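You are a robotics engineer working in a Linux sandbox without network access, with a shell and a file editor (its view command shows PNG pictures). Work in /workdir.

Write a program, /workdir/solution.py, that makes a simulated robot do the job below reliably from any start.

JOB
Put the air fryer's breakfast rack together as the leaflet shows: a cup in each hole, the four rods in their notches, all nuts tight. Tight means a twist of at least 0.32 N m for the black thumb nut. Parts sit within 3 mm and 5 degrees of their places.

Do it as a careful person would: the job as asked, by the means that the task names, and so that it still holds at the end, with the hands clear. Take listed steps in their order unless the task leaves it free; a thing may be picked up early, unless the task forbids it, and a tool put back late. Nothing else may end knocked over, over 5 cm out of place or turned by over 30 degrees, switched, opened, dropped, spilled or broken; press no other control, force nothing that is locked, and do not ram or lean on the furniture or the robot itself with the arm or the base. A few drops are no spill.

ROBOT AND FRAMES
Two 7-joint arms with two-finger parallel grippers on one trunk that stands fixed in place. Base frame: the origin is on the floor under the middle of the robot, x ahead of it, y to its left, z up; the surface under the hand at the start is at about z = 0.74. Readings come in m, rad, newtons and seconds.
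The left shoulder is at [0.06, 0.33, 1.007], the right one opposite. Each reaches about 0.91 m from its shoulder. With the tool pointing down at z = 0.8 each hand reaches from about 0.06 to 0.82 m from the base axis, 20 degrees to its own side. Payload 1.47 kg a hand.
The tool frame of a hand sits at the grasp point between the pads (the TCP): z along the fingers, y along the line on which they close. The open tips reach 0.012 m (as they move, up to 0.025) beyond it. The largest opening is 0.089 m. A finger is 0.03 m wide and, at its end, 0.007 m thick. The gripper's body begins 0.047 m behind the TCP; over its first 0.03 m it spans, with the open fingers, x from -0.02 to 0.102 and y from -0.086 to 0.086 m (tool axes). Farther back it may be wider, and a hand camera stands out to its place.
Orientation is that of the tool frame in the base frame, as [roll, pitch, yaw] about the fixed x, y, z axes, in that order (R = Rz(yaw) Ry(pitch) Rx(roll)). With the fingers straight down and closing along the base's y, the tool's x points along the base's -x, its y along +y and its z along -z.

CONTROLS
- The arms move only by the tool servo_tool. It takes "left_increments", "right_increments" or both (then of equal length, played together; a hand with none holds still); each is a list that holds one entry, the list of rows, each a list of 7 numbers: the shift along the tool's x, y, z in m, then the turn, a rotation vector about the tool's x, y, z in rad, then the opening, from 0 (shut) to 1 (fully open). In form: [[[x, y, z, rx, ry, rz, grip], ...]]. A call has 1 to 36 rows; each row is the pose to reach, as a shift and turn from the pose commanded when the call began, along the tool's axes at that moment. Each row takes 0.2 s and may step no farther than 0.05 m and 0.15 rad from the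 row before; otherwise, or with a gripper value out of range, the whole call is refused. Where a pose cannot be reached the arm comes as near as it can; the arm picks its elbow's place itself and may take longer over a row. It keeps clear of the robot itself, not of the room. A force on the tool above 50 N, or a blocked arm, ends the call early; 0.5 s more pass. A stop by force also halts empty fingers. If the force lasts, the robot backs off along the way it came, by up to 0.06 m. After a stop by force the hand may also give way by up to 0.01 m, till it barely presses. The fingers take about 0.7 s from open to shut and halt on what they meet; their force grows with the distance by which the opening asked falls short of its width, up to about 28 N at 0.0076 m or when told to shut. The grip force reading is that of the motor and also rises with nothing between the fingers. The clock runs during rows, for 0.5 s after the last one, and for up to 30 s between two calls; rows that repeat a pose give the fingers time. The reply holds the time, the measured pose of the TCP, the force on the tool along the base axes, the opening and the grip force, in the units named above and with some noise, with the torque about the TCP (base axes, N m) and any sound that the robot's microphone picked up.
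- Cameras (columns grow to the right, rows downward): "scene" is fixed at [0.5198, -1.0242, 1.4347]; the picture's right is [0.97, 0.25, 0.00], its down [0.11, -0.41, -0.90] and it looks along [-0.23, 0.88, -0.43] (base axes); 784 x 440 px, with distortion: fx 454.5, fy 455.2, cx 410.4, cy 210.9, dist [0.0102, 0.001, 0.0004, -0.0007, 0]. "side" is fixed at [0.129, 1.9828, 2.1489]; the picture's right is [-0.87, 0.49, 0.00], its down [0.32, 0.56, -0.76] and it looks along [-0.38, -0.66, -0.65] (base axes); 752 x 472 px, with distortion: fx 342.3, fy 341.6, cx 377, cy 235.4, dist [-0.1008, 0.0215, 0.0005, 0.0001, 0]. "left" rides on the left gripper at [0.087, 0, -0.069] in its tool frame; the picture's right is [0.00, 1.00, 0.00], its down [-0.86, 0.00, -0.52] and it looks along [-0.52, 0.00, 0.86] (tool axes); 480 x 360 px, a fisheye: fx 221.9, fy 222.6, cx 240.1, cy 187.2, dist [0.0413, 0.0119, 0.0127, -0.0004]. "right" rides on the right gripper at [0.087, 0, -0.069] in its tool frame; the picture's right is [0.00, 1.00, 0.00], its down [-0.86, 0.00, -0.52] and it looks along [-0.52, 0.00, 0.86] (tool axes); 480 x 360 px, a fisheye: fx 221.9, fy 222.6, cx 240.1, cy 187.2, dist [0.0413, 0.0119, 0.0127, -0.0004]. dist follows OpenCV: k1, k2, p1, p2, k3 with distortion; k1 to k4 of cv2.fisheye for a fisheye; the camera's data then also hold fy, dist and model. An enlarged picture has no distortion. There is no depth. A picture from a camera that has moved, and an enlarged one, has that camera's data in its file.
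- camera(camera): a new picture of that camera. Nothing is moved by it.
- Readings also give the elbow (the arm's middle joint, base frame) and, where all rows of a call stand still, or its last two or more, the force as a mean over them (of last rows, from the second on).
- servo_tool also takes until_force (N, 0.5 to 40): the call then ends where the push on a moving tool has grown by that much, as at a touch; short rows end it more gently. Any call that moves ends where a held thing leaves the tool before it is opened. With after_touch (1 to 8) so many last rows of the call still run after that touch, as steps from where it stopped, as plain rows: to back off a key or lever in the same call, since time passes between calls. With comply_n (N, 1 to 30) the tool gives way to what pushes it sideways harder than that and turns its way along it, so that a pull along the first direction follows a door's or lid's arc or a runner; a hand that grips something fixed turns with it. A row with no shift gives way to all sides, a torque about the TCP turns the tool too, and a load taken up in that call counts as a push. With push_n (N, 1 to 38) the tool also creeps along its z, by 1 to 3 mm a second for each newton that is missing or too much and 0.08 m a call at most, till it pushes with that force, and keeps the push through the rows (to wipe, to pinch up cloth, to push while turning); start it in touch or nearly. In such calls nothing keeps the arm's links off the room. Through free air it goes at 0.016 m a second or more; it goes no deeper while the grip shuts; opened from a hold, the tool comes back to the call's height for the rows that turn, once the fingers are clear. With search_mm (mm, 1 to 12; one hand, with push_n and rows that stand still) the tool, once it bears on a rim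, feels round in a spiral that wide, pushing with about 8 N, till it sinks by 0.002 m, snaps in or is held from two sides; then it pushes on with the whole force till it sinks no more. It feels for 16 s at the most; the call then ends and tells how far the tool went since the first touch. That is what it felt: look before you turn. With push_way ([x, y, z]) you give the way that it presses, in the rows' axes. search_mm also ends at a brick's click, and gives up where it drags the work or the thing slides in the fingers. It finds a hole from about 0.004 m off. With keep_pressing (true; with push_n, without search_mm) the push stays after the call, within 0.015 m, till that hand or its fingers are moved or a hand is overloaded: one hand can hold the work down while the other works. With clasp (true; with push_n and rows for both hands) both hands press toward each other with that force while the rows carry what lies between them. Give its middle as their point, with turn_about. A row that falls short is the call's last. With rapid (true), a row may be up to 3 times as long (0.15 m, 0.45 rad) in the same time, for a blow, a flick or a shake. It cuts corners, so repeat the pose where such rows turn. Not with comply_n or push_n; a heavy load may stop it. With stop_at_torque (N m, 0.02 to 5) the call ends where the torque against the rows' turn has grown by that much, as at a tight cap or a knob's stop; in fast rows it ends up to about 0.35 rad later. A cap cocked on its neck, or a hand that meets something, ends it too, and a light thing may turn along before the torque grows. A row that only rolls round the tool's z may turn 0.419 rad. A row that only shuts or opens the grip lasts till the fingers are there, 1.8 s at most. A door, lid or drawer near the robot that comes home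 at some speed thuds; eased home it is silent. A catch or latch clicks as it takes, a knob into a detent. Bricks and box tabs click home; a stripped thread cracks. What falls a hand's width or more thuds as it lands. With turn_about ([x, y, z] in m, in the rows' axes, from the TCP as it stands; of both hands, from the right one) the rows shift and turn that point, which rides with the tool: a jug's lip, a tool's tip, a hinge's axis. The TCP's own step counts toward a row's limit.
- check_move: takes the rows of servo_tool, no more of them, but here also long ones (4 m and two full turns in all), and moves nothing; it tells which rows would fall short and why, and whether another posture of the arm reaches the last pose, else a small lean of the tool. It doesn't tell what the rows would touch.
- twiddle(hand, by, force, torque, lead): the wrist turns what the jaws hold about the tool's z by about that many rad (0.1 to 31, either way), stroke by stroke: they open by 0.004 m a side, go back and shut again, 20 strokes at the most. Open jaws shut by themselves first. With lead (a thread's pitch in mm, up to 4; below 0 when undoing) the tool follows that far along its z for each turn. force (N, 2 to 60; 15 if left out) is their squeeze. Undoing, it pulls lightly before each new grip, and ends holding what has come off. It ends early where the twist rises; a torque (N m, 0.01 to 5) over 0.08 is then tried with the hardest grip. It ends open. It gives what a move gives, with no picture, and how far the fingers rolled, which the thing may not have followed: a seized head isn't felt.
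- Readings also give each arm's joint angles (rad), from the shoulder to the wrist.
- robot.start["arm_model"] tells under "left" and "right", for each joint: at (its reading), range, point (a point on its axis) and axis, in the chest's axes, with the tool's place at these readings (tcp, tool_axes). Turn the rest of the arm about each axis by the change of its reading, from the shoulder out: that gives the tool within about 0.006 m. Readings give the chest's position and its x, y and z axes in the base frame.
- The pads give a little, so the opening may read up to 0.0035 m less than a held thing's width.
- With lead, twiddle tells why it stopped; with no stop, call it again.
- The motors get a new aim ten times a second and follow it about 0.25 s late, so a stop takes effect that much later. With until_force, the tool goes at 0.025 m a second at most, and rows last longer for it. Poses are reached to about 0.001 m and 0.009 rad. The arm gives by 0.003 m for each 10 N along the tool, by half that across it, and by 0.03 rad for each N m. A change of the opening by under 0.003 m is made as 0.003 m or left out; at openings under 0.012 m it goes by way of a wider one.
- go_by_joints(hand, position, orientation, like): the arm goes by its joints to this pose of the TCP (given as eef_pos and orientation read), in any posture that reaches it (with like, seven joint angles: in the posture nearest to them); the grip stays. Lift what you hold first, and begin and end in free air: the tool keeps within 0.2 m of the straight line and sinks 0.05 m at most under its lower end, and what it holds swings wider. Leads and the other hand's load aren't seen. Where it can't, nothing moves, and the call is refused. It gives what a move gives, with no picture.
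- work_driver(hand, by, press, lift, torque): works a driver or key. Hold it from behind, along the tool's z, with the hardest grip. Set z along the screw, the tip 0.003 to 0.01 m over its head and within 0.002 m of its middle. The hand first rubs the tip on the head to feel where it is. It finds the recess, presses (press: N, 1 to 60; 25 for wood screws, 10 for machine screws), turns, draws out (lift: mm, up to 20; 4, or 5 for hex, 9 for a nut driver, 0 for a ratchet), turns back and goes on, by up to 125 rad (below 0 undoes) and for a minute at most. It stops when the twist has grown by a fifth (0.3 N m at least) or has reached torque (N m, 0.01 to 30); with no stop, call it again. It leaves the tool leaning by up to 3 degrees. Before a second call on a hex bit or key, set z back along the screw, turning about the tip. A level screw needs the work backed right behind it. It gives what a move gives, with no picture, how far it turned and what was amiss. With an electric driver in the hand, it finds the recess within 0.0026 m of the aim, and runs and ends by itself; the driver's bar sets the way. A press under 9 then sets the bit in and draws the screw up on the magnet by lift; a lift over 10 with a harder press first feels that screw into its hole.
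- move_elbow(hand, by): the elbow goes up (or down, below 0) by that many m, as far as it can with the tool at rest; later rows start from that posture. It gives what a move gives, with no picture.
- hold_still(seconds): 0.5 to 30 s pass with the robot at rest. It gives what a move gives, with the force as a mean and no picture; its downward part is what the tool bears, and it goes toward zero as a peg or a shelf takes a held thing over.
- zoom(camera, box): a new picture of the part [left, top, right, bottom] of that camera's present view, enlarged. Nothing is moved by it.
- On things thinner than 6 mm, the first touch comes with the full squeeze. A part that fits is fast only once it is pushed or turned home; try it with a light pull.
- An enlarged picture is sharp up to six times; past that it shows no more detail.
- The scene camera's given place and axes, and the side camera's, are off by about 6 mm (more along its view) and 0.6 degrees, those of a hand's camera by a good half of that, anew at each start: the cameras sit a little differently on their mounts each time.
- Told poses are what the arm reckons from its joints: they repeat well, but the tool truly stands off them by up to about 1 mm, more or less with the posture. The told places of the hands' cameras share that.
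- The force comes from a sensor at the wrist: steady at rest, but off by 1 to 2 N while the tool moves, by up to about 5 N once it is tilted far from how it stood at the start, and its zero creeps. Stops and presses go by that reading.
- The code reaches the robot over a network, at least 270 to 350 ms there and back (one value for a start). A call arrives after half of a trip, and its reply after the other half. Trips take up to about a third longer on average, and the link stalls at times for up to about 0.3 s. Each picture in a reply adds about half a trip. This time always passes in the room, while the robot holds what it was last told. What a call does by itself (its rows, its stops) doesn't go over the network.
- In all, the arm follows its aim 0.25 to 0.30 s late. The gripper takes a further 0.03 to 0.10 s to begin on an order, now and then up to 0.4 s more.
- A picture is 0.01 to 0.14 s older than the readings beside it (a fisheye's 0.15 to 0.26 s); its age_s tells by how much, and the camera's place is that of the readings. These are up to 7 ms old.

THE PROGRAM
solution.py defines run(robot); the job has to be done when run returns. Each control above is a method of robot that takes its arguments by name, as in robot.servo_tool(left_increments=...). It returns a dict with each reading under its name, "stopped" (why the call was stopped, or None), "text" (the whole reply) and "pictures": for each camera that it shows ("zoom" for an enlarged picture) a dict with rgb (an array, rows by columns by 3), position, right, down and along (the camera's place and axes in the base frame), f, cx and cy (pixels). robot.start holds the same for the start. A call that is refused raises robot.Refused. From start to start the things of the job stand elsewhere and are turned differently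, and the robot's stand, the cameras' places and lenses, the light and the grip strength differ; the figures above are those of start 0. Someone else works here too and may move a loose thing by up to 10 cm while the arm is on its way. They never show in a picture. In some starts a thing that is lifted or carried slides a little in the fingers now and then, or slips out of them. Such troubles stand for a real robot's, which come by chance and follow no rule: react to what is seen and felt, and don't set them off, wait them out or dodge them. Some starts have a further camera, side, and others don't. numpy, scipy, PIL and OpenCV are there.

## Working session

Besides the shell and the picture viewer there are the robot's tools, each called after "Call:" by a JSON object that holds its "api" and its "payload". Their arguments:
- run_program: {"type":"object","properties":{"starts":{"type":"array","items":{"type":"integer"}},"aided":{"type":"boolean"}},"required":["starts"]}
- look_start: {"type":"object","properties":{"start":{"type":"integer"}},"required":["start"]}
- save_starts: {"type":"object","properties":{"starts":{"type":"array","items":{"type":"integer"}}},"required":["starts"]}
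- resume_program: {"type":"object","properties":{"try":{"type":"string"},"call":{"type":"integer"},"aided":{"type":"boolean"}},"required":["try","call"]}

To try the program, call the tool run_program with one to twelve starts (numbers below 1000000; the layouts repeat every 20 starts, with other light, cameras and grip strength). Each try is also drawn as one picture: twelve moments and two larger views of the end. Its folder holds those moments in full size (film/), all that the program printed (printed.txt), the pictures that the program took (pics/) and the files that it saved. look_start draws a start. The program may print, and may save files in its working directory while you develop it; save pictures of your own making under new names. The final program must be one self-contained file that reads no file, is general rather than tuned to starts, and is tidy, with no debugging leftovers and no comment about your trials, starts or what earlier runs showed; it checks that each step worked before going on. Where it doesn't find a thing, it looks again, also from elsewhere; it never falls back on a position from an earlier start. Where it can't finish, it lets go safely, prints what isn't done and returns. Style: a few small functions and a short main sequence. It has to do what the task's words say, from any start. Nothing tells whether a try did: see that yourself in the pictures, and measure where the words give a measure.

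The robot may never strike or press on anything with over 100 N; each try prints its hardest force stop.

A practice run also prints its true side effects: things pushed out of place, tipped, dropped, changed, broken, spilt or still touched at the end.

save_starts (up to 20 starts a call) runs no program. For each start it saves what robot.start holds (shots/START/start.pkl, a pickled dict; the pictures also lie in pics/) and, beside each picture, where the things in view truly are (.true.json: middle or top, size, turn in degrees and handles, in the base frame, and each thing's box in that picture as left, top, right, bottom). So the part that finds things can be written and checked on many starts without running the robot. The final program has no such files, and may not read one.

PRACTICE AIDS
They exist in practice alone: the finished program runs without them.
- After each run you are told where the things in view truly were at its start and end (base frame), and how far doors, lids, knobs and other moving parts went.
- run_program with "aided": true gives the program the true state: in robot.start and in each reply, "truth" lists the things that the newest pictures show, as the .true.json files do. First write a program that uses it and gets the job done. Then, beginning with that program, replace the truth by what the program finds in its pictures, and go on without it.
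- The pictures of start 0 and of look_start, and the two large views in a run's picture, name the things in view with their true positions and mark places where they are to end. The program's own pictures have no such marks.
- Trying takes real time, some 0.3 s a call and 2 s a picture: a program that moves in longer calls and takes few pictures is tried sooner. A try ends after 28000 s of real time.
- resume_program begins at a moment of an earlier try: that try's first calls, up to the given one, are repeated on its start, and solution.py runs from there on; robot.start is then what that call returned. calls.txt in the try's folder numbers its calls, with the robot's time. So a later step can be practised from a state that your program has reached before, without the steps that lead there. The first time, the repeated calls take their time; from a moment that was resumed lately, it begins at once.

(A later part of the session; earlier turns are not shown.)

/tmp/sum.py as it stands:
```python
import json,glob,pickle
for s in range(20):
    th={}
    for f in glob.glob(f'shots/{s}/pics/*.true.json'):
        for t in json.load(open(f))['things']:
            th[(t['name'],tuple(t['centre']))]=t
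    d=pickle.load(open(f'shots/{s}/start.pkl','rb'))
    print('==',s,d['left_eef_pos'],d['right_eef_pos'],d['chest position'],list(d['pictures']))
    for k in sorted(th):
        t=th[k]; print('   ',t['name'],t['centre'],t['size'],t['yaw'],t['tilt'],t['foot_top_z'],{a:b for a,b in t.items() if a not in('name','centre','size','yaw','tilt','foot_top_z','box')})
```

```bash
cd /workdir; python3 /tmp/sum.py > /tmp/sum.txt; grep -E "==|rack base|cup plate" /tmp/sum.txt | cut -c1-110; grep -vE "==|rack base|cup plate|egg cup|keeper|sausage|side frame" /tmp/sum.txt; python3 - <<'E'
import re
txt=open('/tmp/sum.txt').read().split('== ')[1:]
for t in txt:
    L=t.split('\n')
    fr=[l.split('[')[1].split(']')[0]+' yaw '+l.split(']')[2].split()[0] for l in L if 'side frame' in l]
    print(L[0].split()[0], fr, [ (l.split('[')[1].split(']')[0], l.split(']')[2].split()[0]) for l in L if 'egg' in l and not re.search(r'\] -(8[5-9]|9\d)\.0',l)])
E
```

```text
== 0 [0.4077, 0.2192, 1.0583] [0.3578, -0.1586, 1.1009] [0.0002, -0.0, 1.007] ['scene', 'right', 'left', 'side
    cup plate [0.55, 0.415, 0.766] [0.204, 0.14, 0.022] -90.0 0 [0.755, 0.777] {}
    rack base [0.475, 0.138, 0.79] [0.218, 0.152, 0.1] 177.0 0 [0.74, 0.84] {}
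== 1 [0.3714, 0.1269, 1.1077] [0.4245, -0.184, 1.0783] [-0.0, -0.0002, 1.0069] ['scene', 'right', 'left', 'sid
    cup plate [0.615, 0.369, 0.766] [0.204, 0.14, 0.022] -90.0 0 [0.755, 0.777] {}
    rack base [0.551, 0.073, 0.79] [0.218, 0.152, 0.1] 106.0 0 [0.74, 0.84] {}
== 2 [0.4456, 0.1238, 1.0397] [0.4059, -0.2222, 1.0304] [0.0, 0.0, 1.0071] ['scene', 'right', 'left', 'side']
    cup plate [0.501, 0.36, 0.766] [0.204, 0.14, 0.022] -90.0 0 [0.755, 0.777] {}
    rack base [0.394, 0.074, 0.79] [0.218, 0.152, 0.1] 74.0 0 [0.74, 0.84] {}
== 3 [0.3794, 0.2634, 1.0613] [0.3867, -0.0638, 1.1081] [-0.0002, 0.0001, 1.0069] ['scene', 'right', 'left', '
    cup plate [0.5, 0.465, 0.766] [0.204, 0.14, 0.022] -90.0 0 [0.755, 0.777] {}
    rack base [0.41, 0.17, 0.79] [0.218, 0.152, 0.1] -177.0 0 [0.74, 0.84] {}
== 4 [0.3797, 0.0947, 1.1015] [0.3556, -0.1626, 1.1155] [0.0001, 0.0001, 1.0069] ['scene', 'right', 'left', 's
    cup plate [0.5, 0.365, 0.766] [0.204, 0.14, 0.022] -90.0 0 [0.755, 0.777] {}
    rack base [0.443, 0.088, 0.79] [0.218, 0.152, 0.1] -154.0 0 [0.74, 0.84] {}
== 5 [0.4306, 0.1691, 1.0682] [0.4293, -0.1725, 1.0173] [0.0001, 0.0001, 1.007] ['scene', 'right', 'left', 'si
    cup plate [0.5, 0.415, 0.766] [0.204, 0.14, 0.022] -90.0 0 [0.755, 0.777] {}
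    rack base [0.396, 0.132, 0.79] [0.218, 0.152, 0.1] -55.0 0 [0.74, 0.84] {}
== 6 [0.4423, 0.2319, 1.0342] [0.4393, -0.1466, 1.0458] [-0.0002, 0.0, 1.0071] ['scene', 'right', 'left', 'sid
    cup plate [0.55, 0.465, 0.766] [0.204, 0.14, 0.022] -90.0 0 [0.755, 0.777] {}
    rack base [0.546, 0.166, 0.79] [0.218, 0.152, 0.1] -101.0 0 [0.74, 0.84] {}
== 7 [0.3779, 0.1058, 1.1269] [0.4035, -0.2265, 1.0413] [0.0001, 0.0001, 1.007] ['scene', 'right', 'left', 'si
    cup plate [0.547, 0.31, 0.766] [0.204, 0.14, 0.022] -93.0 0 [0.755, 0.777] {}
    rack base [0.507, 0.011, 0.79] [0.218, 0.152, 0.1] 18.0 0 [0.74, 0.84] {}
== 8 [0.3685, 0.1337, 1.0859] [0.4268, -0.1793, 1.0292] [-0.0001, 0.0, 1.007] ['scene', 'right', 'left', 'side
    cup plate [0.563, 0.365, 0.766] [0.204, 0.14, 0.022] -93.0 0 [0.755, 0.777] {}
    rack base [0.445, 0.074, 0.79] [0.218, 0.152, 0.1] -78.0 0 [0.74, 0.84] {}
== 9 [0.4308, 0.1693, 1.0714] [0.4269, -0.1787, 1.0775] [-0.0, 0.0001, 1.0071] ['scene', 'right', 'left', 'sid
    cup plate [0.5, 0.365, 0.766] [0.204, 0.14, 0.022] -90.0 0 [0.755, 0.777] {}
    rack base [0.468, 0.081, 0.79] [0.218, 0.152, 0.1] 73.0 0 [0.74, 0.84] {}
== 10 [0.3664, 0.1381, 1.0866] [0.3639, -0.1457, 1.1115] [-0.0002, -0.0001, 1.0069] ['scene', 'right', 'left',
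    cup plate [0.6, 0.365, 0.766] [0.204, 0.14, 0.022] -90.0 0 [0.755, 0.777] {}
    rack base [0.537, 0.069, 0.79] [0.218, 0.152, 0.1] -11.0 0 [0.74, 0.84] {}
== 11 [0.3445, 0.1862, 1.1183] [0.4178, -0.1997, 1.0864] [0.0, 0.0001, 1.0071] ['scene', 'right', 'left', 'sid
    cup plate [0.55, 0.415, 0.766] [0.204, 0.14, 0.022] -90.0 0 [0.755, 0.777] {}
    rack base [0.491, 0.133, 0.79] [0.218, 0.152, 0.1] 72.0 0 [0.74, 0.84] {}
== 12 [0.3822, 0.0847, 1.0843] [0.4068, -0.2183, 1.0364] [0.0001, 0.0001, 1.007] ['scene', 'right', 'left', 's
    cup plate [0.494, 0.319, 0.766] [0.204, 0.14, 0.022] -89.0 0 [0.755, 0.777] {}
    rack base [0.404, 0.012, 0.79] [0.218, 0.152, 0.1] 150.0 0 [0.74, 0.84] {}
== 13 [0.4489, 0.112, 1.035] [0.3592, -0.1564, 1.0857] [-0.0002, -0.0001, 1.007] ['scene', 'right', 'left', 's
    cup plate [0.62, 0.365, 0.766] [0.204, 0.14, 0.022] -89.0 0 [0.755, 0.777] {}
    rack base [0.496, 0.08, 0.79] [0.218, 0.152, 0.1] -81.0 0 [0.74, 0.84] {}
== 14 [0.3565, 0.1611, 1.09] [0.4205, -0.193, 1.0738] [0.0002, -0.0, 1.0071] ['scene', 'right', 'left', 'side'
    cup plate [0.55, 0.415, 0.766] [0.204, 0.14, 0.022] -90.0 0 [0.755, 0.777] {}
    rack base [0.463, 0.142, 0.79] [0.218, 0.152, 0.1] -22.0 0 [0.74, 0.84] {}
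== 15 [0.38, 0.0938, 1.1017] [0.4096, -0.2826, 1.0249] [-0.0, 0.0002, 1.0072] ['scene', 'right', 'left', 'side
    cup plate [0.55, 0.315, 0.766] [0.204, 0.14, 0.022] -90.0 0 [0.755, 0.777] {}
    rack base [0.476, 0.041, 0.79] [0.218, 0.152, 0.1] 72.0 0 [0.74, 0.84] {}
== 16 [0.4343, 0.1611, 1.0687] [0.4234, -0.1878, 1.0297] [-0.0001, 0.0001, 1.0071] ['scene', 'right', 'left', 
    cup plate [0.603, 0.366, 0.766] [0.204, 0.14, 0.022] -88.0 0 [0.755, 0.777] {}
    rack base [0.498, 0.097, 0.79] [0.218, 0.152, 0.1] 21.0 0 [0.74, 0.84] {}
== 17 [0.4615, 0.0374, 0.9969] [0.4956, -0.4344, 1.0213] [-0.0002, -0.0002, 1.0071] ['scene', 'right', 'left',
    cup plate [0.6, 0.265, 0.766] [0.204, 0.14, 0.022] -90.0 0 [0.755, 0.777] {}
    rack base [0.596, -0.022, 0.79] [0.218, 0.152, 0.1] 8.0 0 [0.74, 0.84] {}
== 18 [0.3742, 0.1165, 1.0792] [0.4242, -0.1852, 1.0638] [-0.0, 0.0, 1.0069] ['scene', 'right', 'left', 'side'
    cup plate [0.5, 0.365, 0.766] [0.204, 0.14, 0.022] -90.0 0 [0.755, 0.777] {}
    rack base [0.484, 0.051, 0.79] [0.218, 0.152, 0.1] 15.0 0 [0.74, 0.84] {}
== 19 [0.3592, 0.1554, 1.0968] [0.414, -0.2069, 1.0758] [-0.0001, 0.0001, 1.0069] ['scene', 'right', 'left', '
    cup plate [0.6, 0.365, 0.766] [0.204, 0.14, 0.022] -90.0 0 [0.755, 0.777] {}
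    rack base [0.505, 0.107, 0.79] [0.218, 0.152, 0.1] 21.0 0 [0.74, 0.84] {}
0 ['0.573, -0.11, 0.775 yaw -90.0', '0.613, -0.11, 0.775 yaw -90.0'] [('0.433, 0.519, 0.759', '-143.0')]
1 ['0.623, -0.16, 0.775 yaw -90.0', '0.663, -0.16, 0.775 yaw -90.0'] []
2 ['0.523, -0.16, 0.775 yaw -90.0', '0.563, -0.16, 0.775 yaw -90.0'] []
3 ['0.523, -0.06, 0.775 yaw -90.0', '0.563, -0.06, 0.775 yaw -90.0'] [('0.37, 0.549, 0.759', '61.0')]
4 ['0.523, -0.16, 0.775 yaw -90.0', '0.563, -0.16, 0.775 yaw -90.0'] []
5 ['0.523, -0.11, 0.775 yaw -90.0', '0.563, -0.11, 0.775 yaw -90.0'] []
6 ['0.573, -0.06, 0.775 yaw -90.0', '0.613, -0.06, 0.775 yaw -90.0'] []
7 ['0.573, -0.21, 0.775 yaw -90.0', '0.613, -0.21, 0.775 yaw -90.0'] []
8 ['0.573, -0.16, 0.775 yaw -90.0', '0.613, -0.16, 0.775 yaw -90.0'] [('0.436, 0.438, 0.759', '38.0')]
9 ['0.523, -0.16, 0.775 yaw -90.0', '0.563, -0.16, 0.775 yaw -90.0'] []
10 ['0.627, -0.167, 0.775 yaw -96.0', '0.666, -0.172, 0.775 yaw -96.0'] []
11 ['0.573, -0.11, 0.775 yaw -90.0', '0.613, -0.11, 0.775 yaw -90.0'] []
12 ['0.523, -0.21, 0.775 yaw -90.0', '0.563, -0.21, 0.775 yaw -90.0'] []
13 ['0.623, -0.16, 0.775 yaw -90.0', '0.663, -0.16, 0.775 yaw -90.0'] []
14 ['0.573, -0.11, 0.775 yaw -90.0', '0.613, -0.11, 0.775 yaw -90.0'] []
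15 ['0.573, -0.21, 0.775 yaw -90.0', '0.613, -0.21, 0.775 yaw -90.0'] []
16 ['0.623, -0.16, 0.775 yaw -90.0', '0.663, -0.16, 0.775 yaw -90.0'] []
17 ['0.623, -0.26, 0.775 yaw -90.0', '0.663, -0.26, 0.775 yaw -90.0'] [('0.482, 0.374, 0.759', '30.0')]
18 ['0.523, -0.16, 0.775 yaw -90.0', '0.563, -0.16, 0.775 yaw -90.0'] []
19 ['0.625, -0.162, 0.775 yaw -93.0', '0.665, -0.164, 0.775 yaw -93.0'] []
```

View /tmp/m_left0.png

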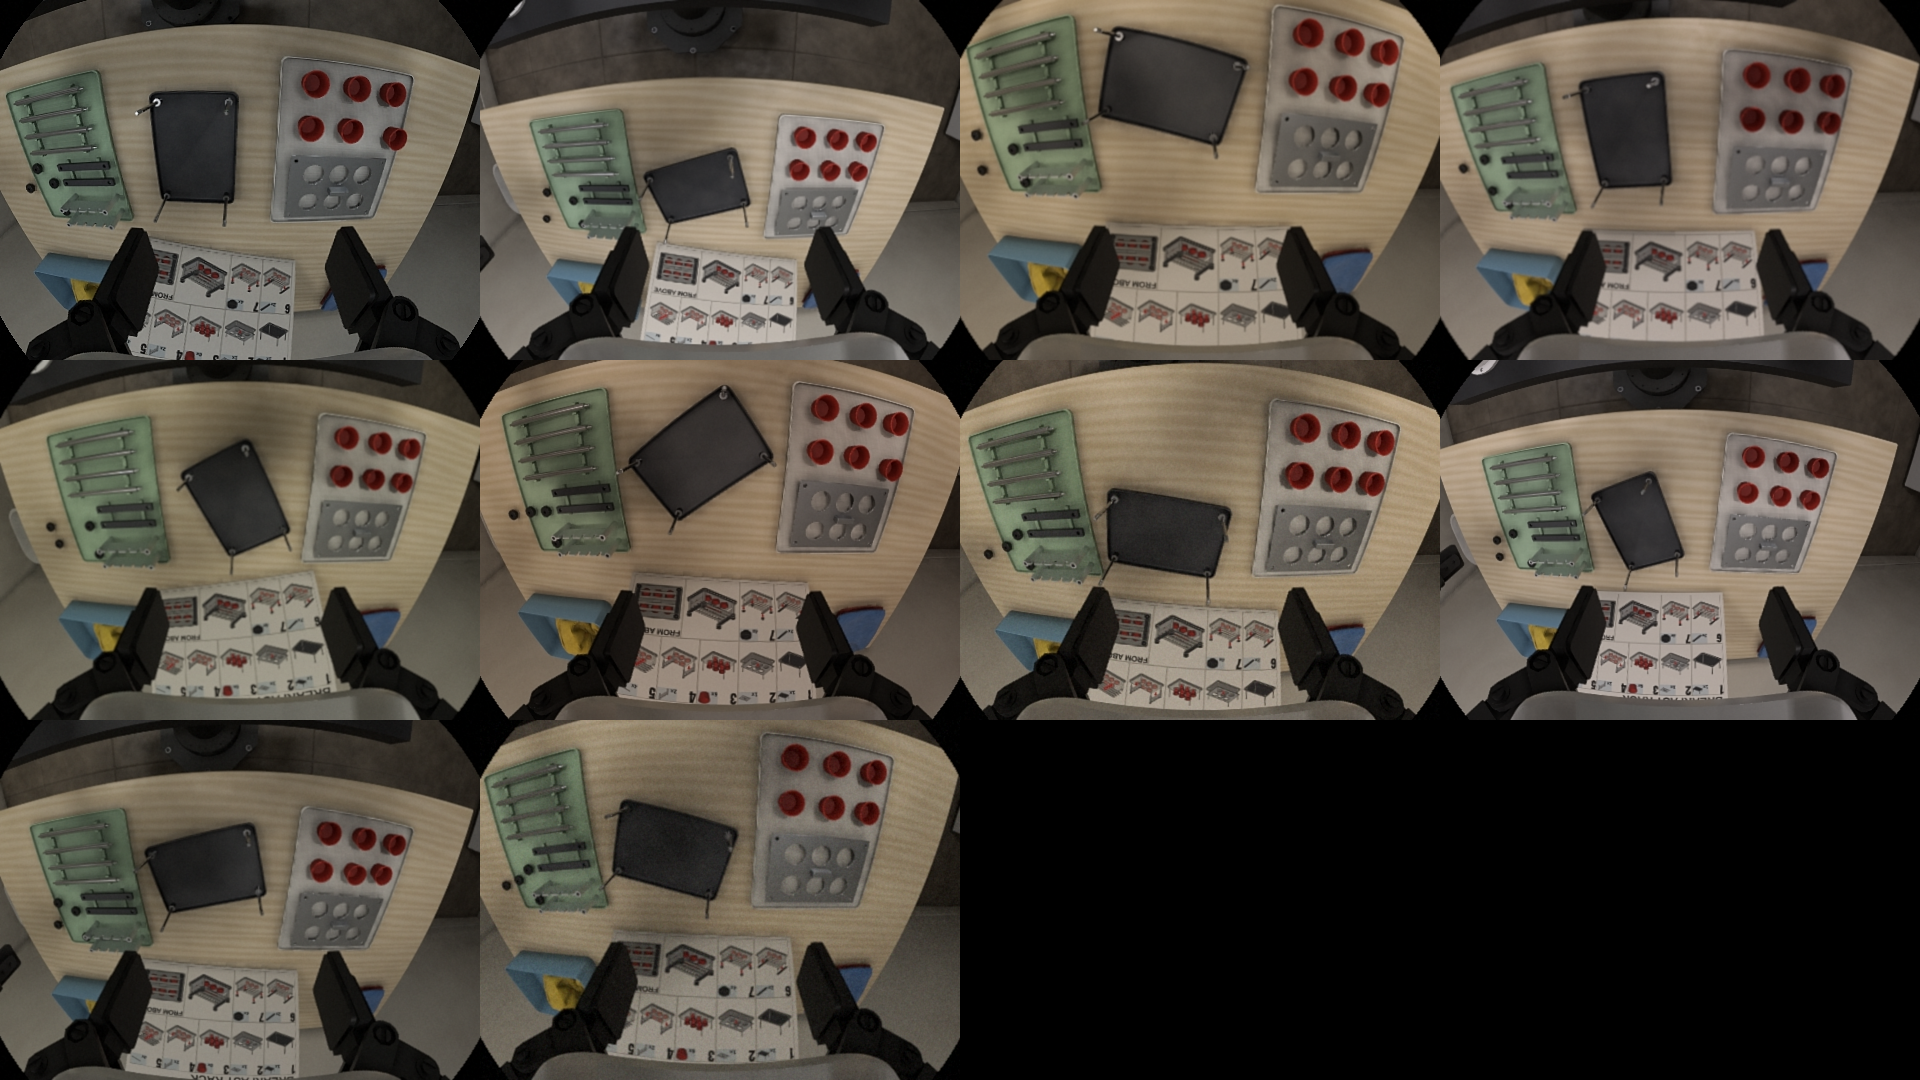

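View /tmp/m_scene0.png

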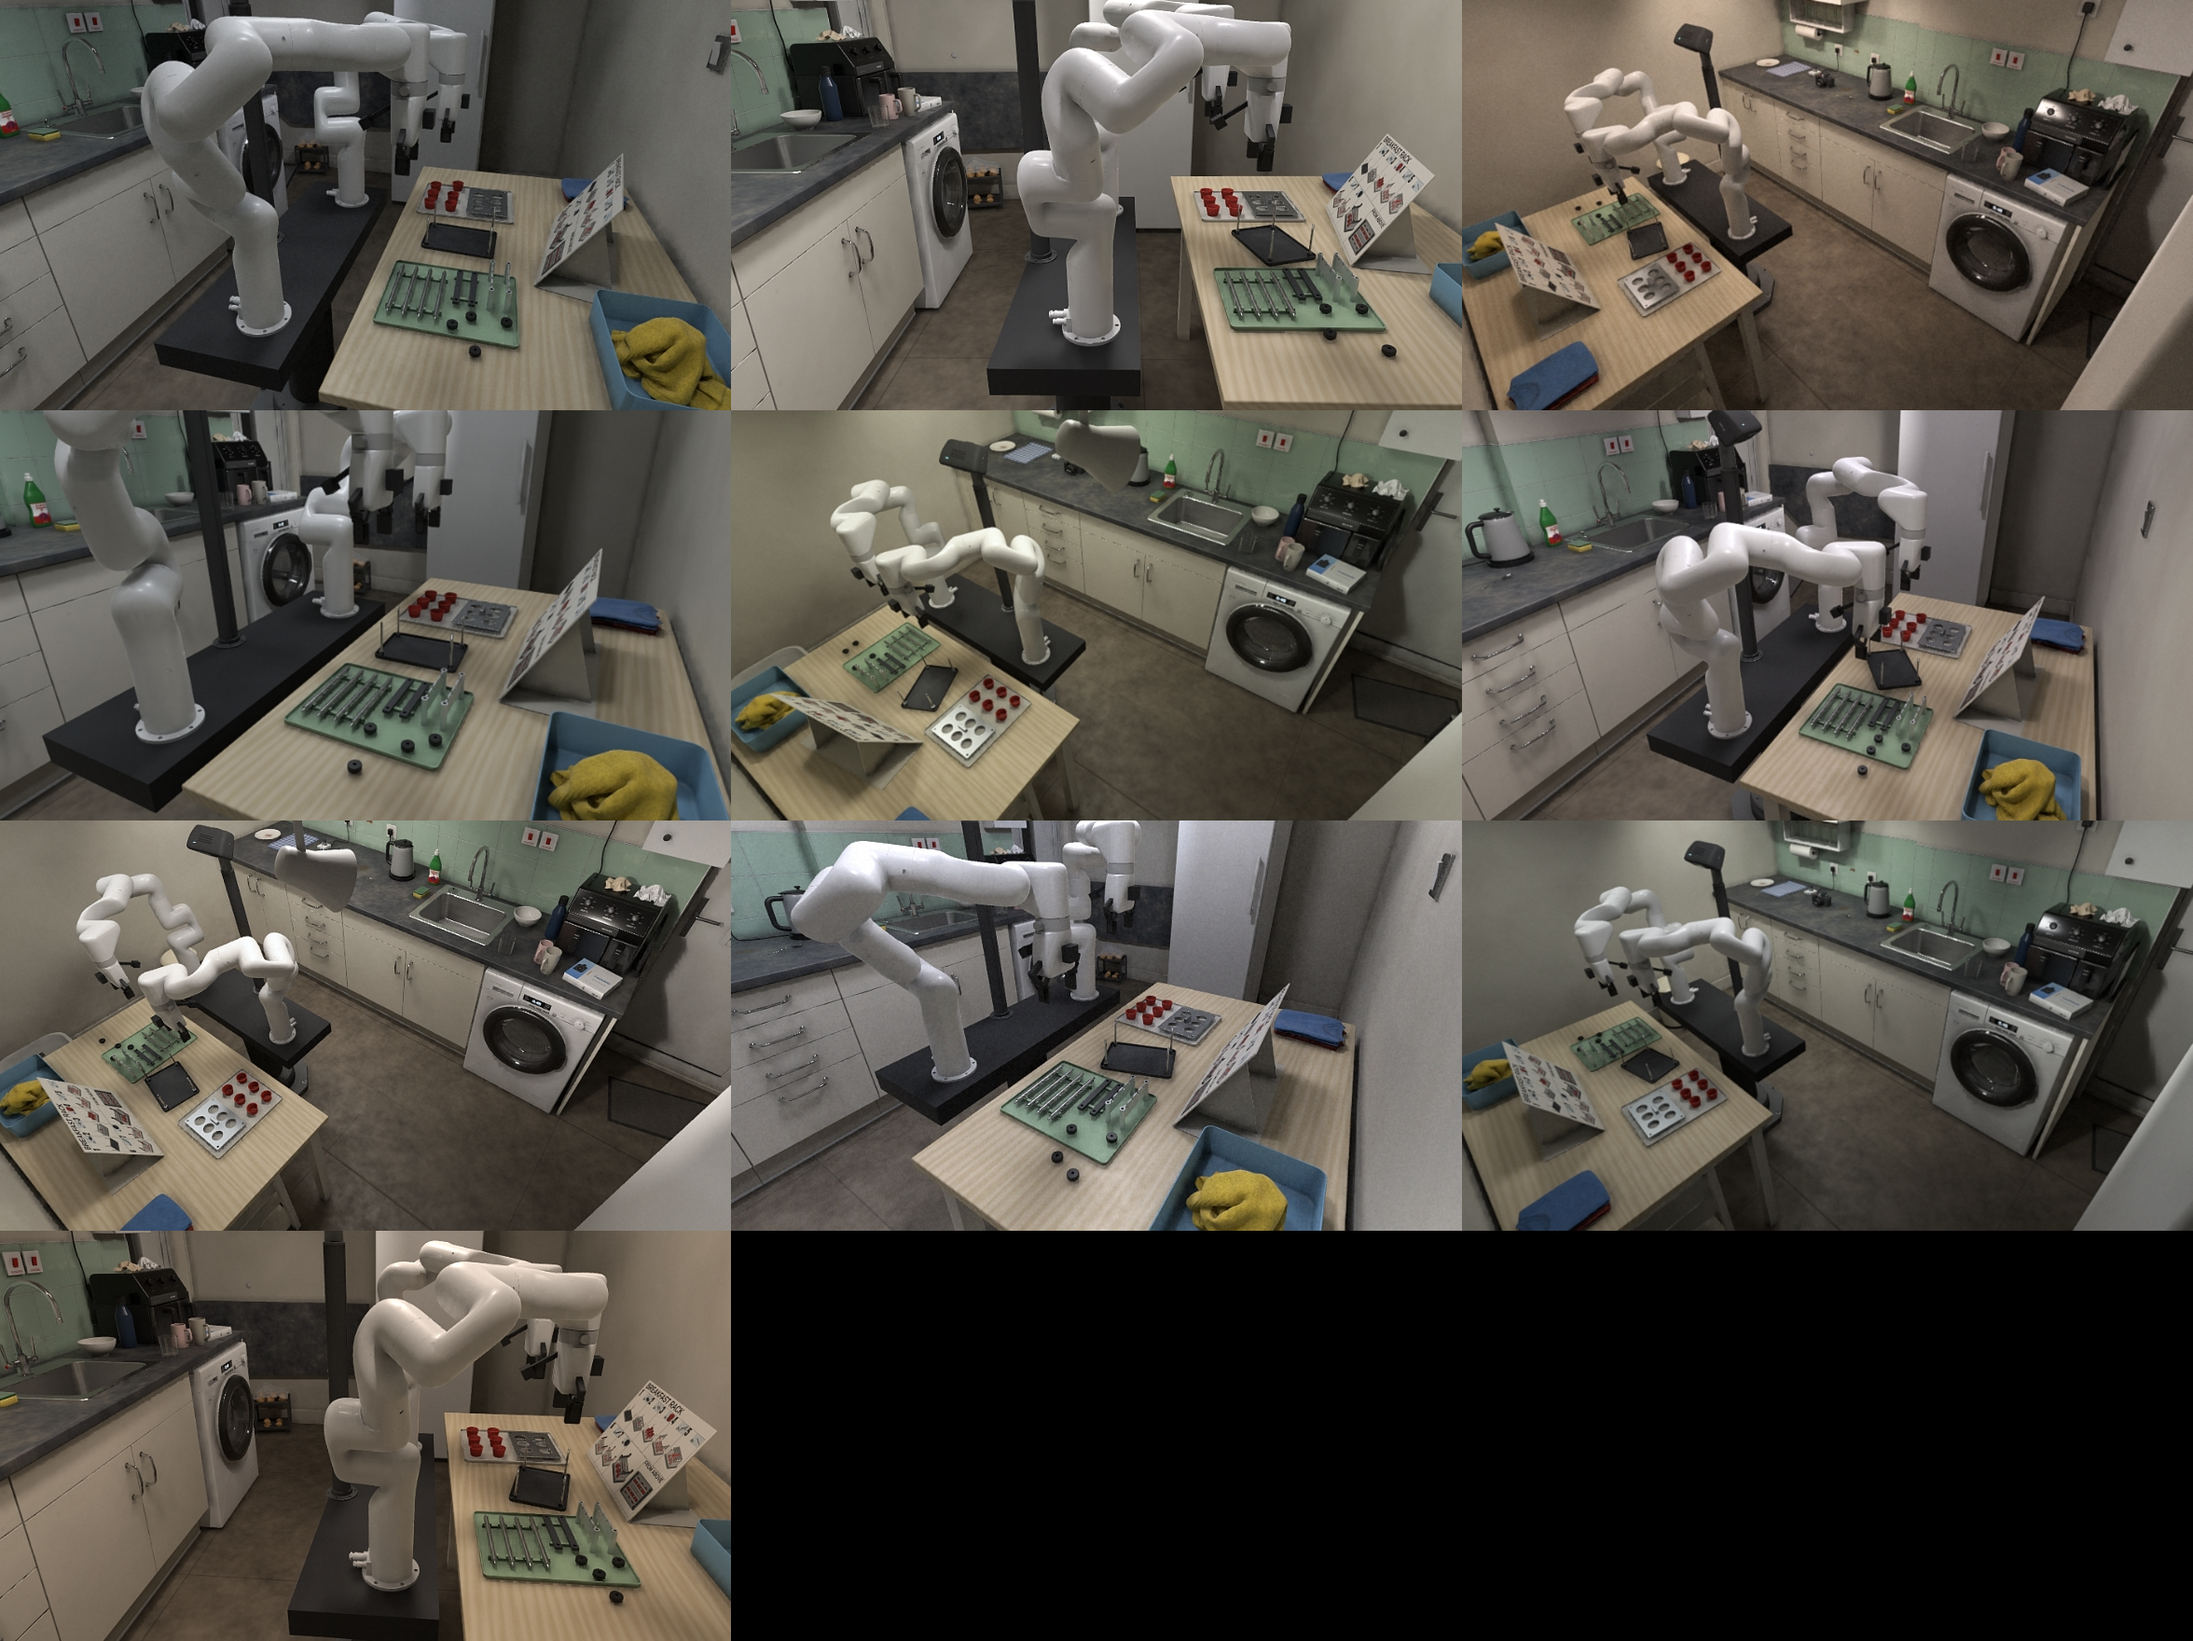

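```bash
mkdir -p /workdir/dev; cd /workdir; cat > dev/base.py <<'E'
import numpy as np, pickle, os, time
from scipy.spatial.transform import Rotation as Rot
def pose(r,h):
    return np.array(r[h+'_eef_pos']), Rot.from_euler('xyz', r[h+'_orientation']).as_matrix()
def down(yaw, tilt=0.0):
    "tool z down, tool x along (cos yaw, sin yaw); tilt about tool y"
    c,s=np.cos(yaw),np.sin(yaw)
    R=np.array([[c,s,0],[s,-c,0],[0,0,-1.]])
    return R@Rot.from_rotvec([0,tilt,0]).as_matrix()
class Arm:
    def __init__(s,robot,h):
        s.robot=robot; s.h=h; s.p,s.R=pose(robot.start,h); s.g=1.0; s.r=robot.start
    def move(s,p=None,R=None,g=None,step=0.04,hold=0,**kw):
        p=s.p if p is None else np.array(p,float); R=s.R if R is None else R; g=s.g if g is None else g
        d=s.R.T@(p-s.p); w=Rot.from_matrix(s.R.T@R).as_rotvec()
        n=max(1,int(np.ceil(np.linalg.norm(d)/step)),int(np.ceil(np.linalg.norm(w)/0.14)))
        rows=[[*(d*k/n),*(w*k/n),g] for k in range(1,n+1)]+[[*d,*w,g]]*hold
        rows=[[float(x) for x in r] for r in rows]
        s.r=s.robot.servo_tool(**{s.h+'_increments':[rows]},**kw)
        s.g=g
        if s.r['stopped']: s.p,s.R=pose(s.r,s.h); print('stopped',s.r['stopped'])
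        else: s.p,s.R=p,R
        return s.r
def save(name,pic):
    from PIL import Image
    Image.fromarray(pic['rgb']).save(name+'.png'); pickle.dump(pic,open(name+'.pkl','wb'))
E
cat dev/base.py > solution.py; cat >> solution.py <<'E'
def run(robot):
    print(os.getcwd(), os.path.exists('/workdir/dev/base.py'), [m for m in dir(robot) if not m.startswith('_')])
    print(robot.start.get('truth'))
    L=Arm(robot,'left'); Rr=Arm(robot,'right')
    r=L.move([0.5,0.12,1.0],down(np.pi,0.0))
    print(r['text']); print(list(r.keys()), list(r['pictures']))
    r=L.move([0.52,0.10,1.0],down(np.pi,-0.45))
    print(r['text'])
    r=robot.camera(camera='left'); save('a_leaf',r['pictures']['left']); print(r['text'])
    for i,b in enumerate([[120,60,360,240],[120,90,240,180],[240,90,360,180],[120,170,240,260],[240,170,360,260]]):
        r=robot.zoom(camera='left',box=b); save(f'a_leafz{i}',r['pictures']['zoom'])
    print(r['text'],{k:(v if k!='rgb' else v.shape) for k,v in r['pictures']['zoom'].items()})
E
```

```text
(no output)
```

Call:
{"api": "run_program", "payload": {"starts": [0], "aided": true}}

```text
start 0: the program ran to its end; ended at 8 s after 8 calls; force stops 0; side effects: none; picture: runs/002_start0/film.png
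truly, at the start (base frame, m): rack base middle [0.475, 0.138, 0.79], turned 177.0 degrees; cup plate middle [0.55, 0.415, 0.766], turned -90.0 degrees; egg cup middle [0.433, 0.519, 0.759], turned -143.0 degrees; egg cup middle [0.425, 0.415, 0.759], turned -90.0 degrees; egg cup middle [0.425, 0.339, 0.759], turned -90.0 degrees; egg cup middle [0.351, 0.491, 0.759], turned -90.0 degrees; egg cup middle [0.351, 0.415, 0.759], turned -90.0 degrees; egg cup middle [0.351, 0.339, 0.759], turned -90.0 degrees; side frame middle [0.613, -0.11, 0.775], turned -90.0 degrees; keeper bar middle [0.531, -0.11, 0.756], turned -90.0 degrees; side frame middle [0.573, -0.11, 0.775], turned -90.0 degrees; keeper bar middle [0.493, -0.11, 0.756], turned -90.0 degrees; sausage rod middle [0.452, -0.155, 0.758], turned 0.0 degrees; sausage rod middle [0.414, -0.155, 0.758], turned 0.0 degrees; sausage rod middle [0.376, -0.155, 0.758], turned 0.0 degrees; sausage rod middle [0.338, -0.155, 0.758], turned 0.0 degrees
truly, at the end (base frame, m): rack base middle [0.475, 0.138, 0.79], turned 177.0 degrees; cup plate middle [0.55, 0.415, 0.766], turned -90.0 degrees; egg cup middle [0.433, 0.519, 0.759], turned -143.0 degrees; egg cup middle [0.425, 0.415, 0.759], turned -90.0 degrees; egg cup middle [0.425, 0.339, 0.759], turned -90.0 degrees; egg cup middle [0.351, 0.491, 0.759], turned -90.0 degrees; egg cup middle [0.351, 0.415, 0.759], turned -90.0 degrees; egg cup middle [0.351, 0.339, 0.759], turned -90.0 degrees; side frame middle [0.613, -0.11, 0.775], turned -90.0 degrees; keeper bar middle [0.531, -0.11, 0.756], turned -90.0 degrees; side frame middle [0.573, -0.11, 0.775], turned -90.0 degrees; keeper bar middle [0.493, -0.11, 0.756], turned -90.0 degrees; sausage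 rod middle [0.452, -0.155, 0.758], turned 0.0 degrees; sausage rod middle [0.414, -0.155, 0.758], turned 0.0 degrees; sausage rod middle [0.376, -0.155, 0.758], turned 0.0 degrees; sausage rod middle [0.338, -0.155, 0.758], turned 0.0 degrees
op_z': [0.751, 0.765]}, {'name': 'sausage rod', 'centre': [0.338, -0.155, 0.758], 'size': [0.012, 0.012, 0.198], 'yaw': 0.0, 'tilt': 90, 'foot_top_z': [0.751, 0.765]}]
clock: 1.6
left_eef_pos: [0.5004, 0.1206, 1.0004]
left_orientation: [3.142, 0.0, -3.14]
left_ft_force: [0.3, 0.4, 0.4]
left_ft_torque: [-0.06, 0.03, 0.0]
left_finger_gap: 0.0888
left_gripper_force: 0.1
left_joint angles: [1.278, 0.061, -0.855, 1.895, 0.049, 1.206, -2.733]
left_elbow: [0.1129, 0.2911, 1.2972]
right_eef_pos: [0.3577, -0.1585, 1.101]
right_orientation: [-3.14, 0.0, -3.141]
right_ft_force: [-0.2, 0.0, 0.1]
right_ft_torque: [0.01, -0.03, 0.0]
right_finger_gap: 0.0888
right_gripper_force: 0.0
right_joint angles: [1.124, -0.51, -0.442, 2.079, -0.209, 1.531, -2.4]
right_elbow: [0.0361, -0.431, 1.2861]
left joints allow a turn about the tool's z of: [0.175, -6.283]
chest position: [0.0002, 0.0001, 1.007]
chest axes: [[1.0, 0.0, 0.0], [0.0, 1.0, -0.0001], [0.0, 0.0001, 1.0]]
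['stopped', 'text', 'clock', 'left_eef_pos', 'left_orientation', 'left_ft_force', 'left_ft_torque', 'left_finger_gap', 'left_gripper_force', 'left_joint angles', 'left_elbow', 'right_eef_pos', 'right_orientation', 'right_ft_force', 'right_ft_torque', 'right_finger_gap', 'right_gripper_force', 'right_joint angles', 'right_elbow', "left joints allow a turn about the tool's z of", 'chest position', 'chest axes', 'truth', 'pictures'] []
clock: 3.3
left_eef_pos: [0.5199, 0.0997, 0.9997]
left_orientation: [-3.138, 0.45, -3.136]
left_ft_force: [0.3, 0.3, -0.4]
left_ft_torque: [-0.04, 0.02, -0.02]
left_finger_gap: 0.0888
left_gripper_force: 0.0
left_joint angles: [1.274, -0.159, -0.717, 2.21, -0.511, 0.721, -2.26]
left_elbow: [0.091, 0.347, 1.3031]
right_eef_pos: [0.3577, -0.1585, 1.1009]
right_orientation: [-3.141, 0.0, -3.141]
right_ft_force: [-0.2, 0.2, 0.3]
right_ft_torque: [-0.02, -0.02, 0.0]
right_finger_gap: 0.0888
right_gripper_force: 0.0
right_joint angles: [1.124, -0.51, -0.442, 2.08, -0.209, 1.531, -2.4]
right_elbow: [0.0361, -0.431, 1.2861]
left joints allow a turn about the tool's z of: [1.047, -5.411]
chest position: [0.0002, 0.0001, 1.007]
chest axes: [[1.0, 0.0, 0.0], [0.0, 1.0, -0.0001], [0.0, 0.0001, 1.0]]
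taken
3.54 times; it has an f, cx and cy of its own {'position': array([0.4126, 0.0998, 1.025 ]), 'right': array([-0.0029,  1.    , -0.0024]), 'down': array([0.5457, 0.0035, 0.838 ]), 'along': array([ 0.838 ,  0.0012, -0.5457]), 'f': 784.8, 'cx': 0.2, 'cy': 127.9, 'age_s': 0.221, 'rgb': (480, 480, 3)}
```

```bash
cd /workdir; ls -R runs | head -60; head -c 600 runs/002_start0/printed.txt; cat runs/002_start0/calls.txt
```

```text
runs:
002_start0

runs/002_start0:
a_leaf.pkl
a_leaf.png
a_leafz0.pkl
a_leafz0.png
a_leafz1.pkl
a_leafz1.png
a_leafz2.pkl
a_leafz2.png
a_leafz3.pkl
a_leafz3.png
a_leafz4.pkl
a_leafz4.png
calls.txt
film
film.png
pics
printed.txt
solution.py

runs/002_start0/film:
00_0s.png
01_0s.png
02_0s.png
03_5s.png
04_5s.png
05_5s.png
06_5s.png
07_5s.png
08_5s.png
09_8s.png
10_8s.png
11_8s.png

runs/002_start0/pics:
000_left.json
000_left.png
000_right.json
000_right.png
000_scene.json
000_scene.png
000_side.json
000_side.png
003_left.json
003_left.png
004_zoom.json
004_zoom.png
005_zoom.json
005_zoom.png
007_zoom.json
007_zoom.png
008_zoom.json
008_zoom.png
009_zoom.json
009_zoom.png
/workdir/runs/002_start0 True ['Refused', 'start']
[{'name': 'rack base', 'centre': [0.475, 0.138, 0.79], 'size': [0.218, 0.152, 0.1], 'yaw': 177.0, 'tilt': 0, 'foot_top_z': [0.74, 0.84]}, {'name': 'cup plate', 'centre': [0.55, 0.415, 0.766], 'size': [0.204, 0.14, 0.022], 'yaw': -90.0, 'tilt': 0, 'foot_top_z': [0.755, 0.777]}, {'name': 'egg cup', 'centre': [0.433, 0.519, 0.759], 'size': [0.044, 0.042, 0.03], 'yaw': -143.0, 'tilt': 0, 'foot_top_z': [0.744, 0.774]}, {'name': 'egg cup', 'centre': [0.425, 0.415, 0.759], 'size': [0.044, 0.042, 0.03], 'yaw': -90.0, 'tilt': 0, 'foot_top_z': [0.744, 01 1.6 s servo_tool
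2 3.3 s servo_tool
3 3.7 s camera
4 4.3 s zoom
5 5.0 s zoom
6 5.7 s zoom
7 6.5 s zoom
8 7.2 s zoom
```

View /workdir/runs/002_start0/a_leaf.png

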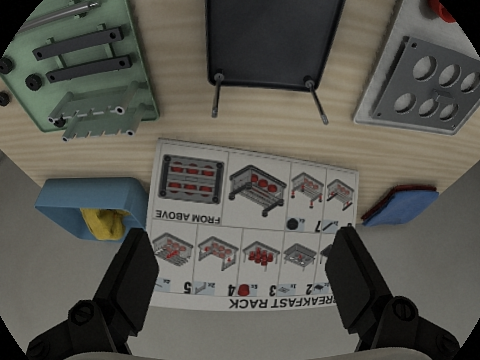

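View /workdir/runs/002_start0/a_leafz0.png

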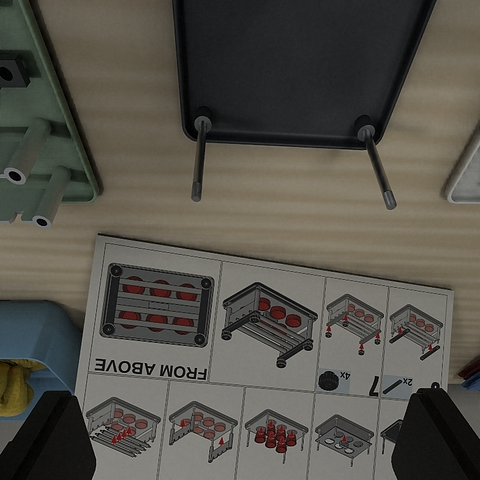

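View /workdir/runs/002_start0/film.png

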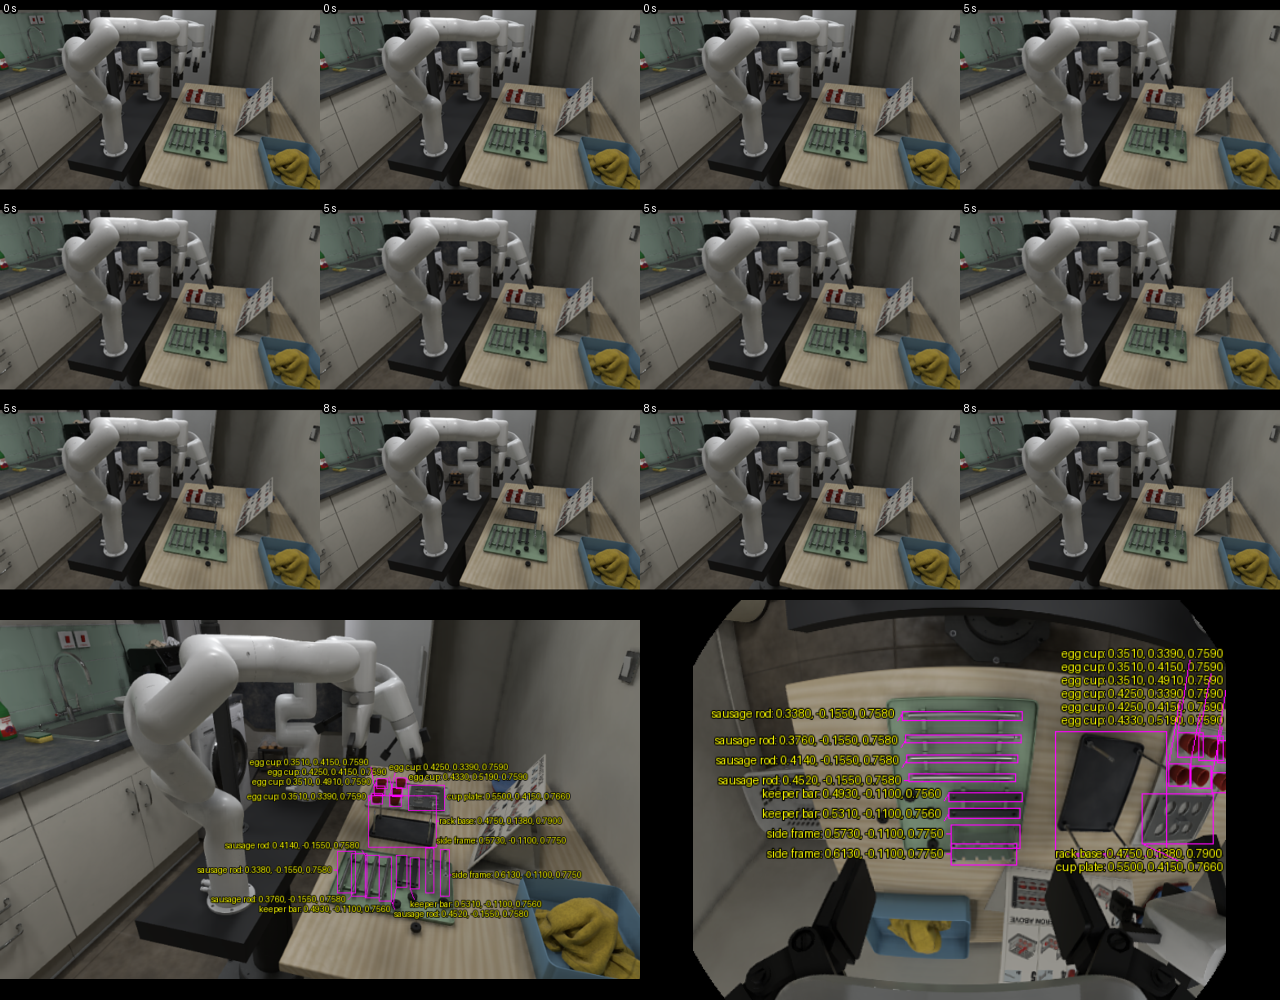

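```bash
cd /workdir; cat >> dev/base.py <<'E'
def project(pic,P):
    P=np.atleast_2d(np.array(P,float))-pic['position']
    x,y,z=P@pic['right'],P@pic['down'],P@pic['along']
    u,v=x/z,y/z
    if pic.get('model')=='fisheye':
        r=np.hypot(x,y)+1e-12; t=np.arctan2(r,z); k=pic['dist']
        td=t*(1+k[0]*t**2+k[1]*t**4+k[2]*t**6+k[3]*t**8); u,v=x/r*td,y/r*td
    elif pic.get('model')=='radial':
        k=pic['dist']; r2=u*u+v*v; s=1+k[0]*r2+k[1]*r2**2+k[4]*r2**3
        u,v=u*s+2*k[2]*u*v+k[3]*(r2+2*u*u), v*s+k[2]*(r2+2*v*v)+2*k[3]*u*v
    return np.c_[pic['cx']+pic['f']*u, pic['cy']+pic.get('fy',pic['f'])*v]
def camnow(arm):
    c=dict(arm.robot.start['pictures'][arm.h]); p0,R0=pose(arm.robot.start,arm.h); p,R=pose(arm.r,arm.h)
    M=R@R0.T
    c['position']=p+M@(c['position']-p0)
    for k in('right','down','along'): c[k]=M@c[k]
    return c
def zoomat(arm,P,half,name):
    u,v=project(camnow(arm),P)[0]
    b=[max(0,u-half),max(0,v-half),min(480,u+half),min(360,v+half)]
    try:
        r=arm.robot.zoom(camera=arm.h,box=[int(round(x)) for x in b]); save(name,r['pictures']['zoom']); print(name,np.round(b),r['text'])
        return r['pictures']['zoom']
    except arm.robot.Refused as e: print(name,'refused',e)
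def shot(arm,name):
    r=arm.robot.camera(camera=arm.h); save(name,r['pictures'][arm.h]); return r['pictures'][arm.h]
E
cat > solution.py <<'E'
exec(open('/workdir/dev/base.py').read())
def run(robot):
    L=Arm(robot,'left'); Rr=Arm(robot,'right')
    r=L.move([0.60,0.08,1.03],down(np.pi,-0.3))
    shot(L,'leaf')
    k=0
    for v in (160,215,270):
        for u in (170,230,290):
            r=robot.zoom(camera='left',box=[u-35,v-35,u+35,v+35]); save(f'lz{k}',r['pictures']['zoom']); k+=1
    # base
    L.move([0.50,0.138,0.95],down(np.pi))
    shot(L,'base')
    zoomat(L,[0.475,0.138,0.76],110,'base_z')
    zoomat(L,[0.57,0.075,0.80],45,'base_z1')
    zoomat(L,[0.57,0.195,0.80],45,'base_z2')
    L.move([0.53,0.415,0.88],down(np.pi))
    shot(L,'plate')
    zoomat(L,[0.55,0.415,0.76],110,'plate_z')
    zoomat(L,[0.55,0.415,0.76],45,'plate_z1')
    zoomat(L,[0.49,0.33,0.76],45,'plate_z2')
    L.move([0.41,0.415,0.86],down(np.pi))
    zoomat(L,[0.425,0.415,0.76],45,'cup_z')
    L.move([0.4,0.35,1.0])
    Rr.move([0.58,-0.11,0.89],down(np.pi))
    shot(Rr,'frames')
    zoomat(Rr,[0.573,-0.11,0.775],90,'frames_z')
    zoomat(Rr,[0.573,-0.05,0.785],45,'frames_z1')
    zoomat(Rr,[0.51,-0.11,0.755],90,'keep_z')
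    zoomat(Rr,[0.51,-0.05,0.755],45,'keep_z1')
    Rr.move([0.53,-0.25,0.85])
    shot(Rr,'nuts')
    zoomat(Rr,[0.53,-0.25,0.75],90,'nuts_z')
    Rr.move([0.42,-0.155,0.88])
    shot(Rr,'rods')
    zoomat(Rr,[0.4,-0.155,0.755],120,'rods_z')
    zoomat(Rr,[0.414,-0.08,0.755],45,'rods_z1')
    zoomat(Rr,[0.414,-0.23,0.755],45,'rods_z2')
E
cat > dev/mont.py <<'E'
import sys,glob
from PIL import Image,ImageDraw
import numpy as np
# usage: mont.py out cols [opts g=gamma r=180 s=scale] files
out=sys.argv[1]; n=int(sys.argv[2]); opts=dict(a.split('=') for a in sys.argv[3:] if '=' in a); fs=[a for a in sys.argv[3:] if '=' not in a]
ims=[]
for f in fs:
    im=Image.open(f).convert('RGB')
    if 'g' in opts: im=Image.fromarray((255*(np.array(im)/255.)**float(opts['g'])).astype('uint8'))
    if 'r' in opts: im=im.rotate(int(opts['r']))
    if 's' in opts: s=float(opts['s']); im=im.resize((int(im.width*s),int(im.height*s)),Image.LANCZOS)
    ImageDraw.Draw(im).text((3,3),f.split('/')[-1][:-4],fill=(255,255,0)); ims.append(im)
w=max(i.width for i in ims);h=max(i.height for i in ims)
W=Image.new('RGB',(w*n,h*((len(ims)+n-1)//n)))
for i,im in enumerate(ims): W.paste(im,((i%n)*w,(i//n)*h))
W.save(out)
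E
```

```text
(no output)
```

Call:
{"api": "run_program", "payload": {"starts": [0]}}

```text
start 0: the program ran to its end; ended at 41 s after 38 calls; force stops 0; side effects: none; picture: runs/003_start0/film.png
truly, at the start (base frame, m): rack base middle [0.475, 0.138, 0.79], turned 177.0 degrees; cup plate middle [0.55, 0.415, 0.766], turned -90.0 degrees; egg cup middle [0.433, 0.519, 0.759], turned -143.0 degrees; egg cup middle [0.425, 0.415, 0.759], turned -90.0 degrees; egg cup middle [0.425, 0.339, 0.759], turned -90.0 degrees; egg cup middle [0.351, 0.491, 0.759], turned -90.0 degrees; egg cup middle [0.351, 0.415, 0.759], turned -90.0 degrees; egg cup middle [0.351, 0.339, 0.759], turned -90.0 degrees; side frame middle [0.613, -0.11, 0.775], turned -90.0 degrees; keeper bar middle [0.531, -0.11, 0.756], turned -90.0 degrees; side frame middle [0.573, -0.11, 0.775], turned -90.0 degrees; keeper bar middle [0.493, -0.11, 0.756], turned -90.0 degrees; sausage rod middle [0.452, -0.155, 0.758], turned 0.0 degrees; sausage rod middle [0.414, -0.155, 0.758], turned 0.0 degrees; sausage rod middle [0.376, -0.155, 0.758], turned 0.0 degrees; sausage rod middle [0.338, -0.155, 0.758], turned 0.0 degrees
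truly, at the end (base frame, m): rack base middle [0.475, 0.138, 0.79], turned 177.0 degrees; cup plate middle [0.55, 0.415, 0.766], turned -90.0 degrees; egg cup middle [0.433, 0.519, 0.759], turned -143.0 degrees; egg cup middle [0.425, 0.415, 0.759], turned -90.0 degrees; egg cup middle [0.425, 0.339, 0.759], turned -90.0 degrees; egg cup middle [0.351, 0.491, 0.759], turned -90.0 degrees; egg cup middle [0.351, 0.415, 0.759], turned -90.0 degrees; egg cup middle [0.351, 0.339, 0.759], turned -90.0 degrees; side frame middle [0.613, -0.11, 0.775], turned -90.0 degrees; keeper bar middle [0.531, -0.11, 0.756], turned -90.0 degrees; side frame middle [0.573, -0.11, 0.775], turned -90.0 degrees; keeper bar middle [0.493, -0.11, 0.756], turned -90.0 degrees; sausage rod middle [0.452, -0.155, 0.758], turned 0.0 degrees; sausage rod middle [0.414, -0.155, 0.758], turned 0.0 degrees; sausage rod middle [0.376, -0.155, 0.758], turned 0.0 degrees; sausage rod middle [0.338, -0.155, 0.758], turned 0.0 degrees
base_z [130.   8. 350. 228.] 1.63 times; it has an f, cx and cy of its own
base_z1 [144. 159. 234. 249.] 4.89 times; it has an f, cx and cy of its own
base_z2 [242. 159. 332. 249.] 4.94 times; it has an f, cx and cy of its own
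plate_z [130.  69. 350. 289.] 1.85 times; it has an f, cx and cy of its own
plate_z1 [195. 134. 285. 224.] 5.18 times; it has an f, cx and cy of its own
plate_z2 [102.  77. 192. 167.] 4.01 times; it has an f, cx and cy of its own
cup_z [195. 139. 285. 229.] 5.20 times; it has an f, cx and cy of its own
frames_z [149.  67. 329. 247.] 2.31 times; it has an f, cx and cy of its own
frames_z1 [262. 117. 352. 207.] 4.67 times; it has an f, cx and cy of its own
keep_z [149.   0. 329. 174.] 2.01 times; it has an f, cx and cy of its own
keep_z1 [260.  41. 350. 131.] 3.88 times; it has an f, cx and cy of its own
nuts_z [149.  81. 329. 261.] 2.36 times; it has an f, cx and cy of its own
rods_z [119.  20. 359. 260.] 1.51 times; it has an f, cx and cy of its own
rods_z1 [271. 110. 361. 200.] 4.51 times; it has an f, cx and cy of its own
rods_z2 [118. 110. 208. 200.] 4.49 times; it has an f, cx and cy of its own
```

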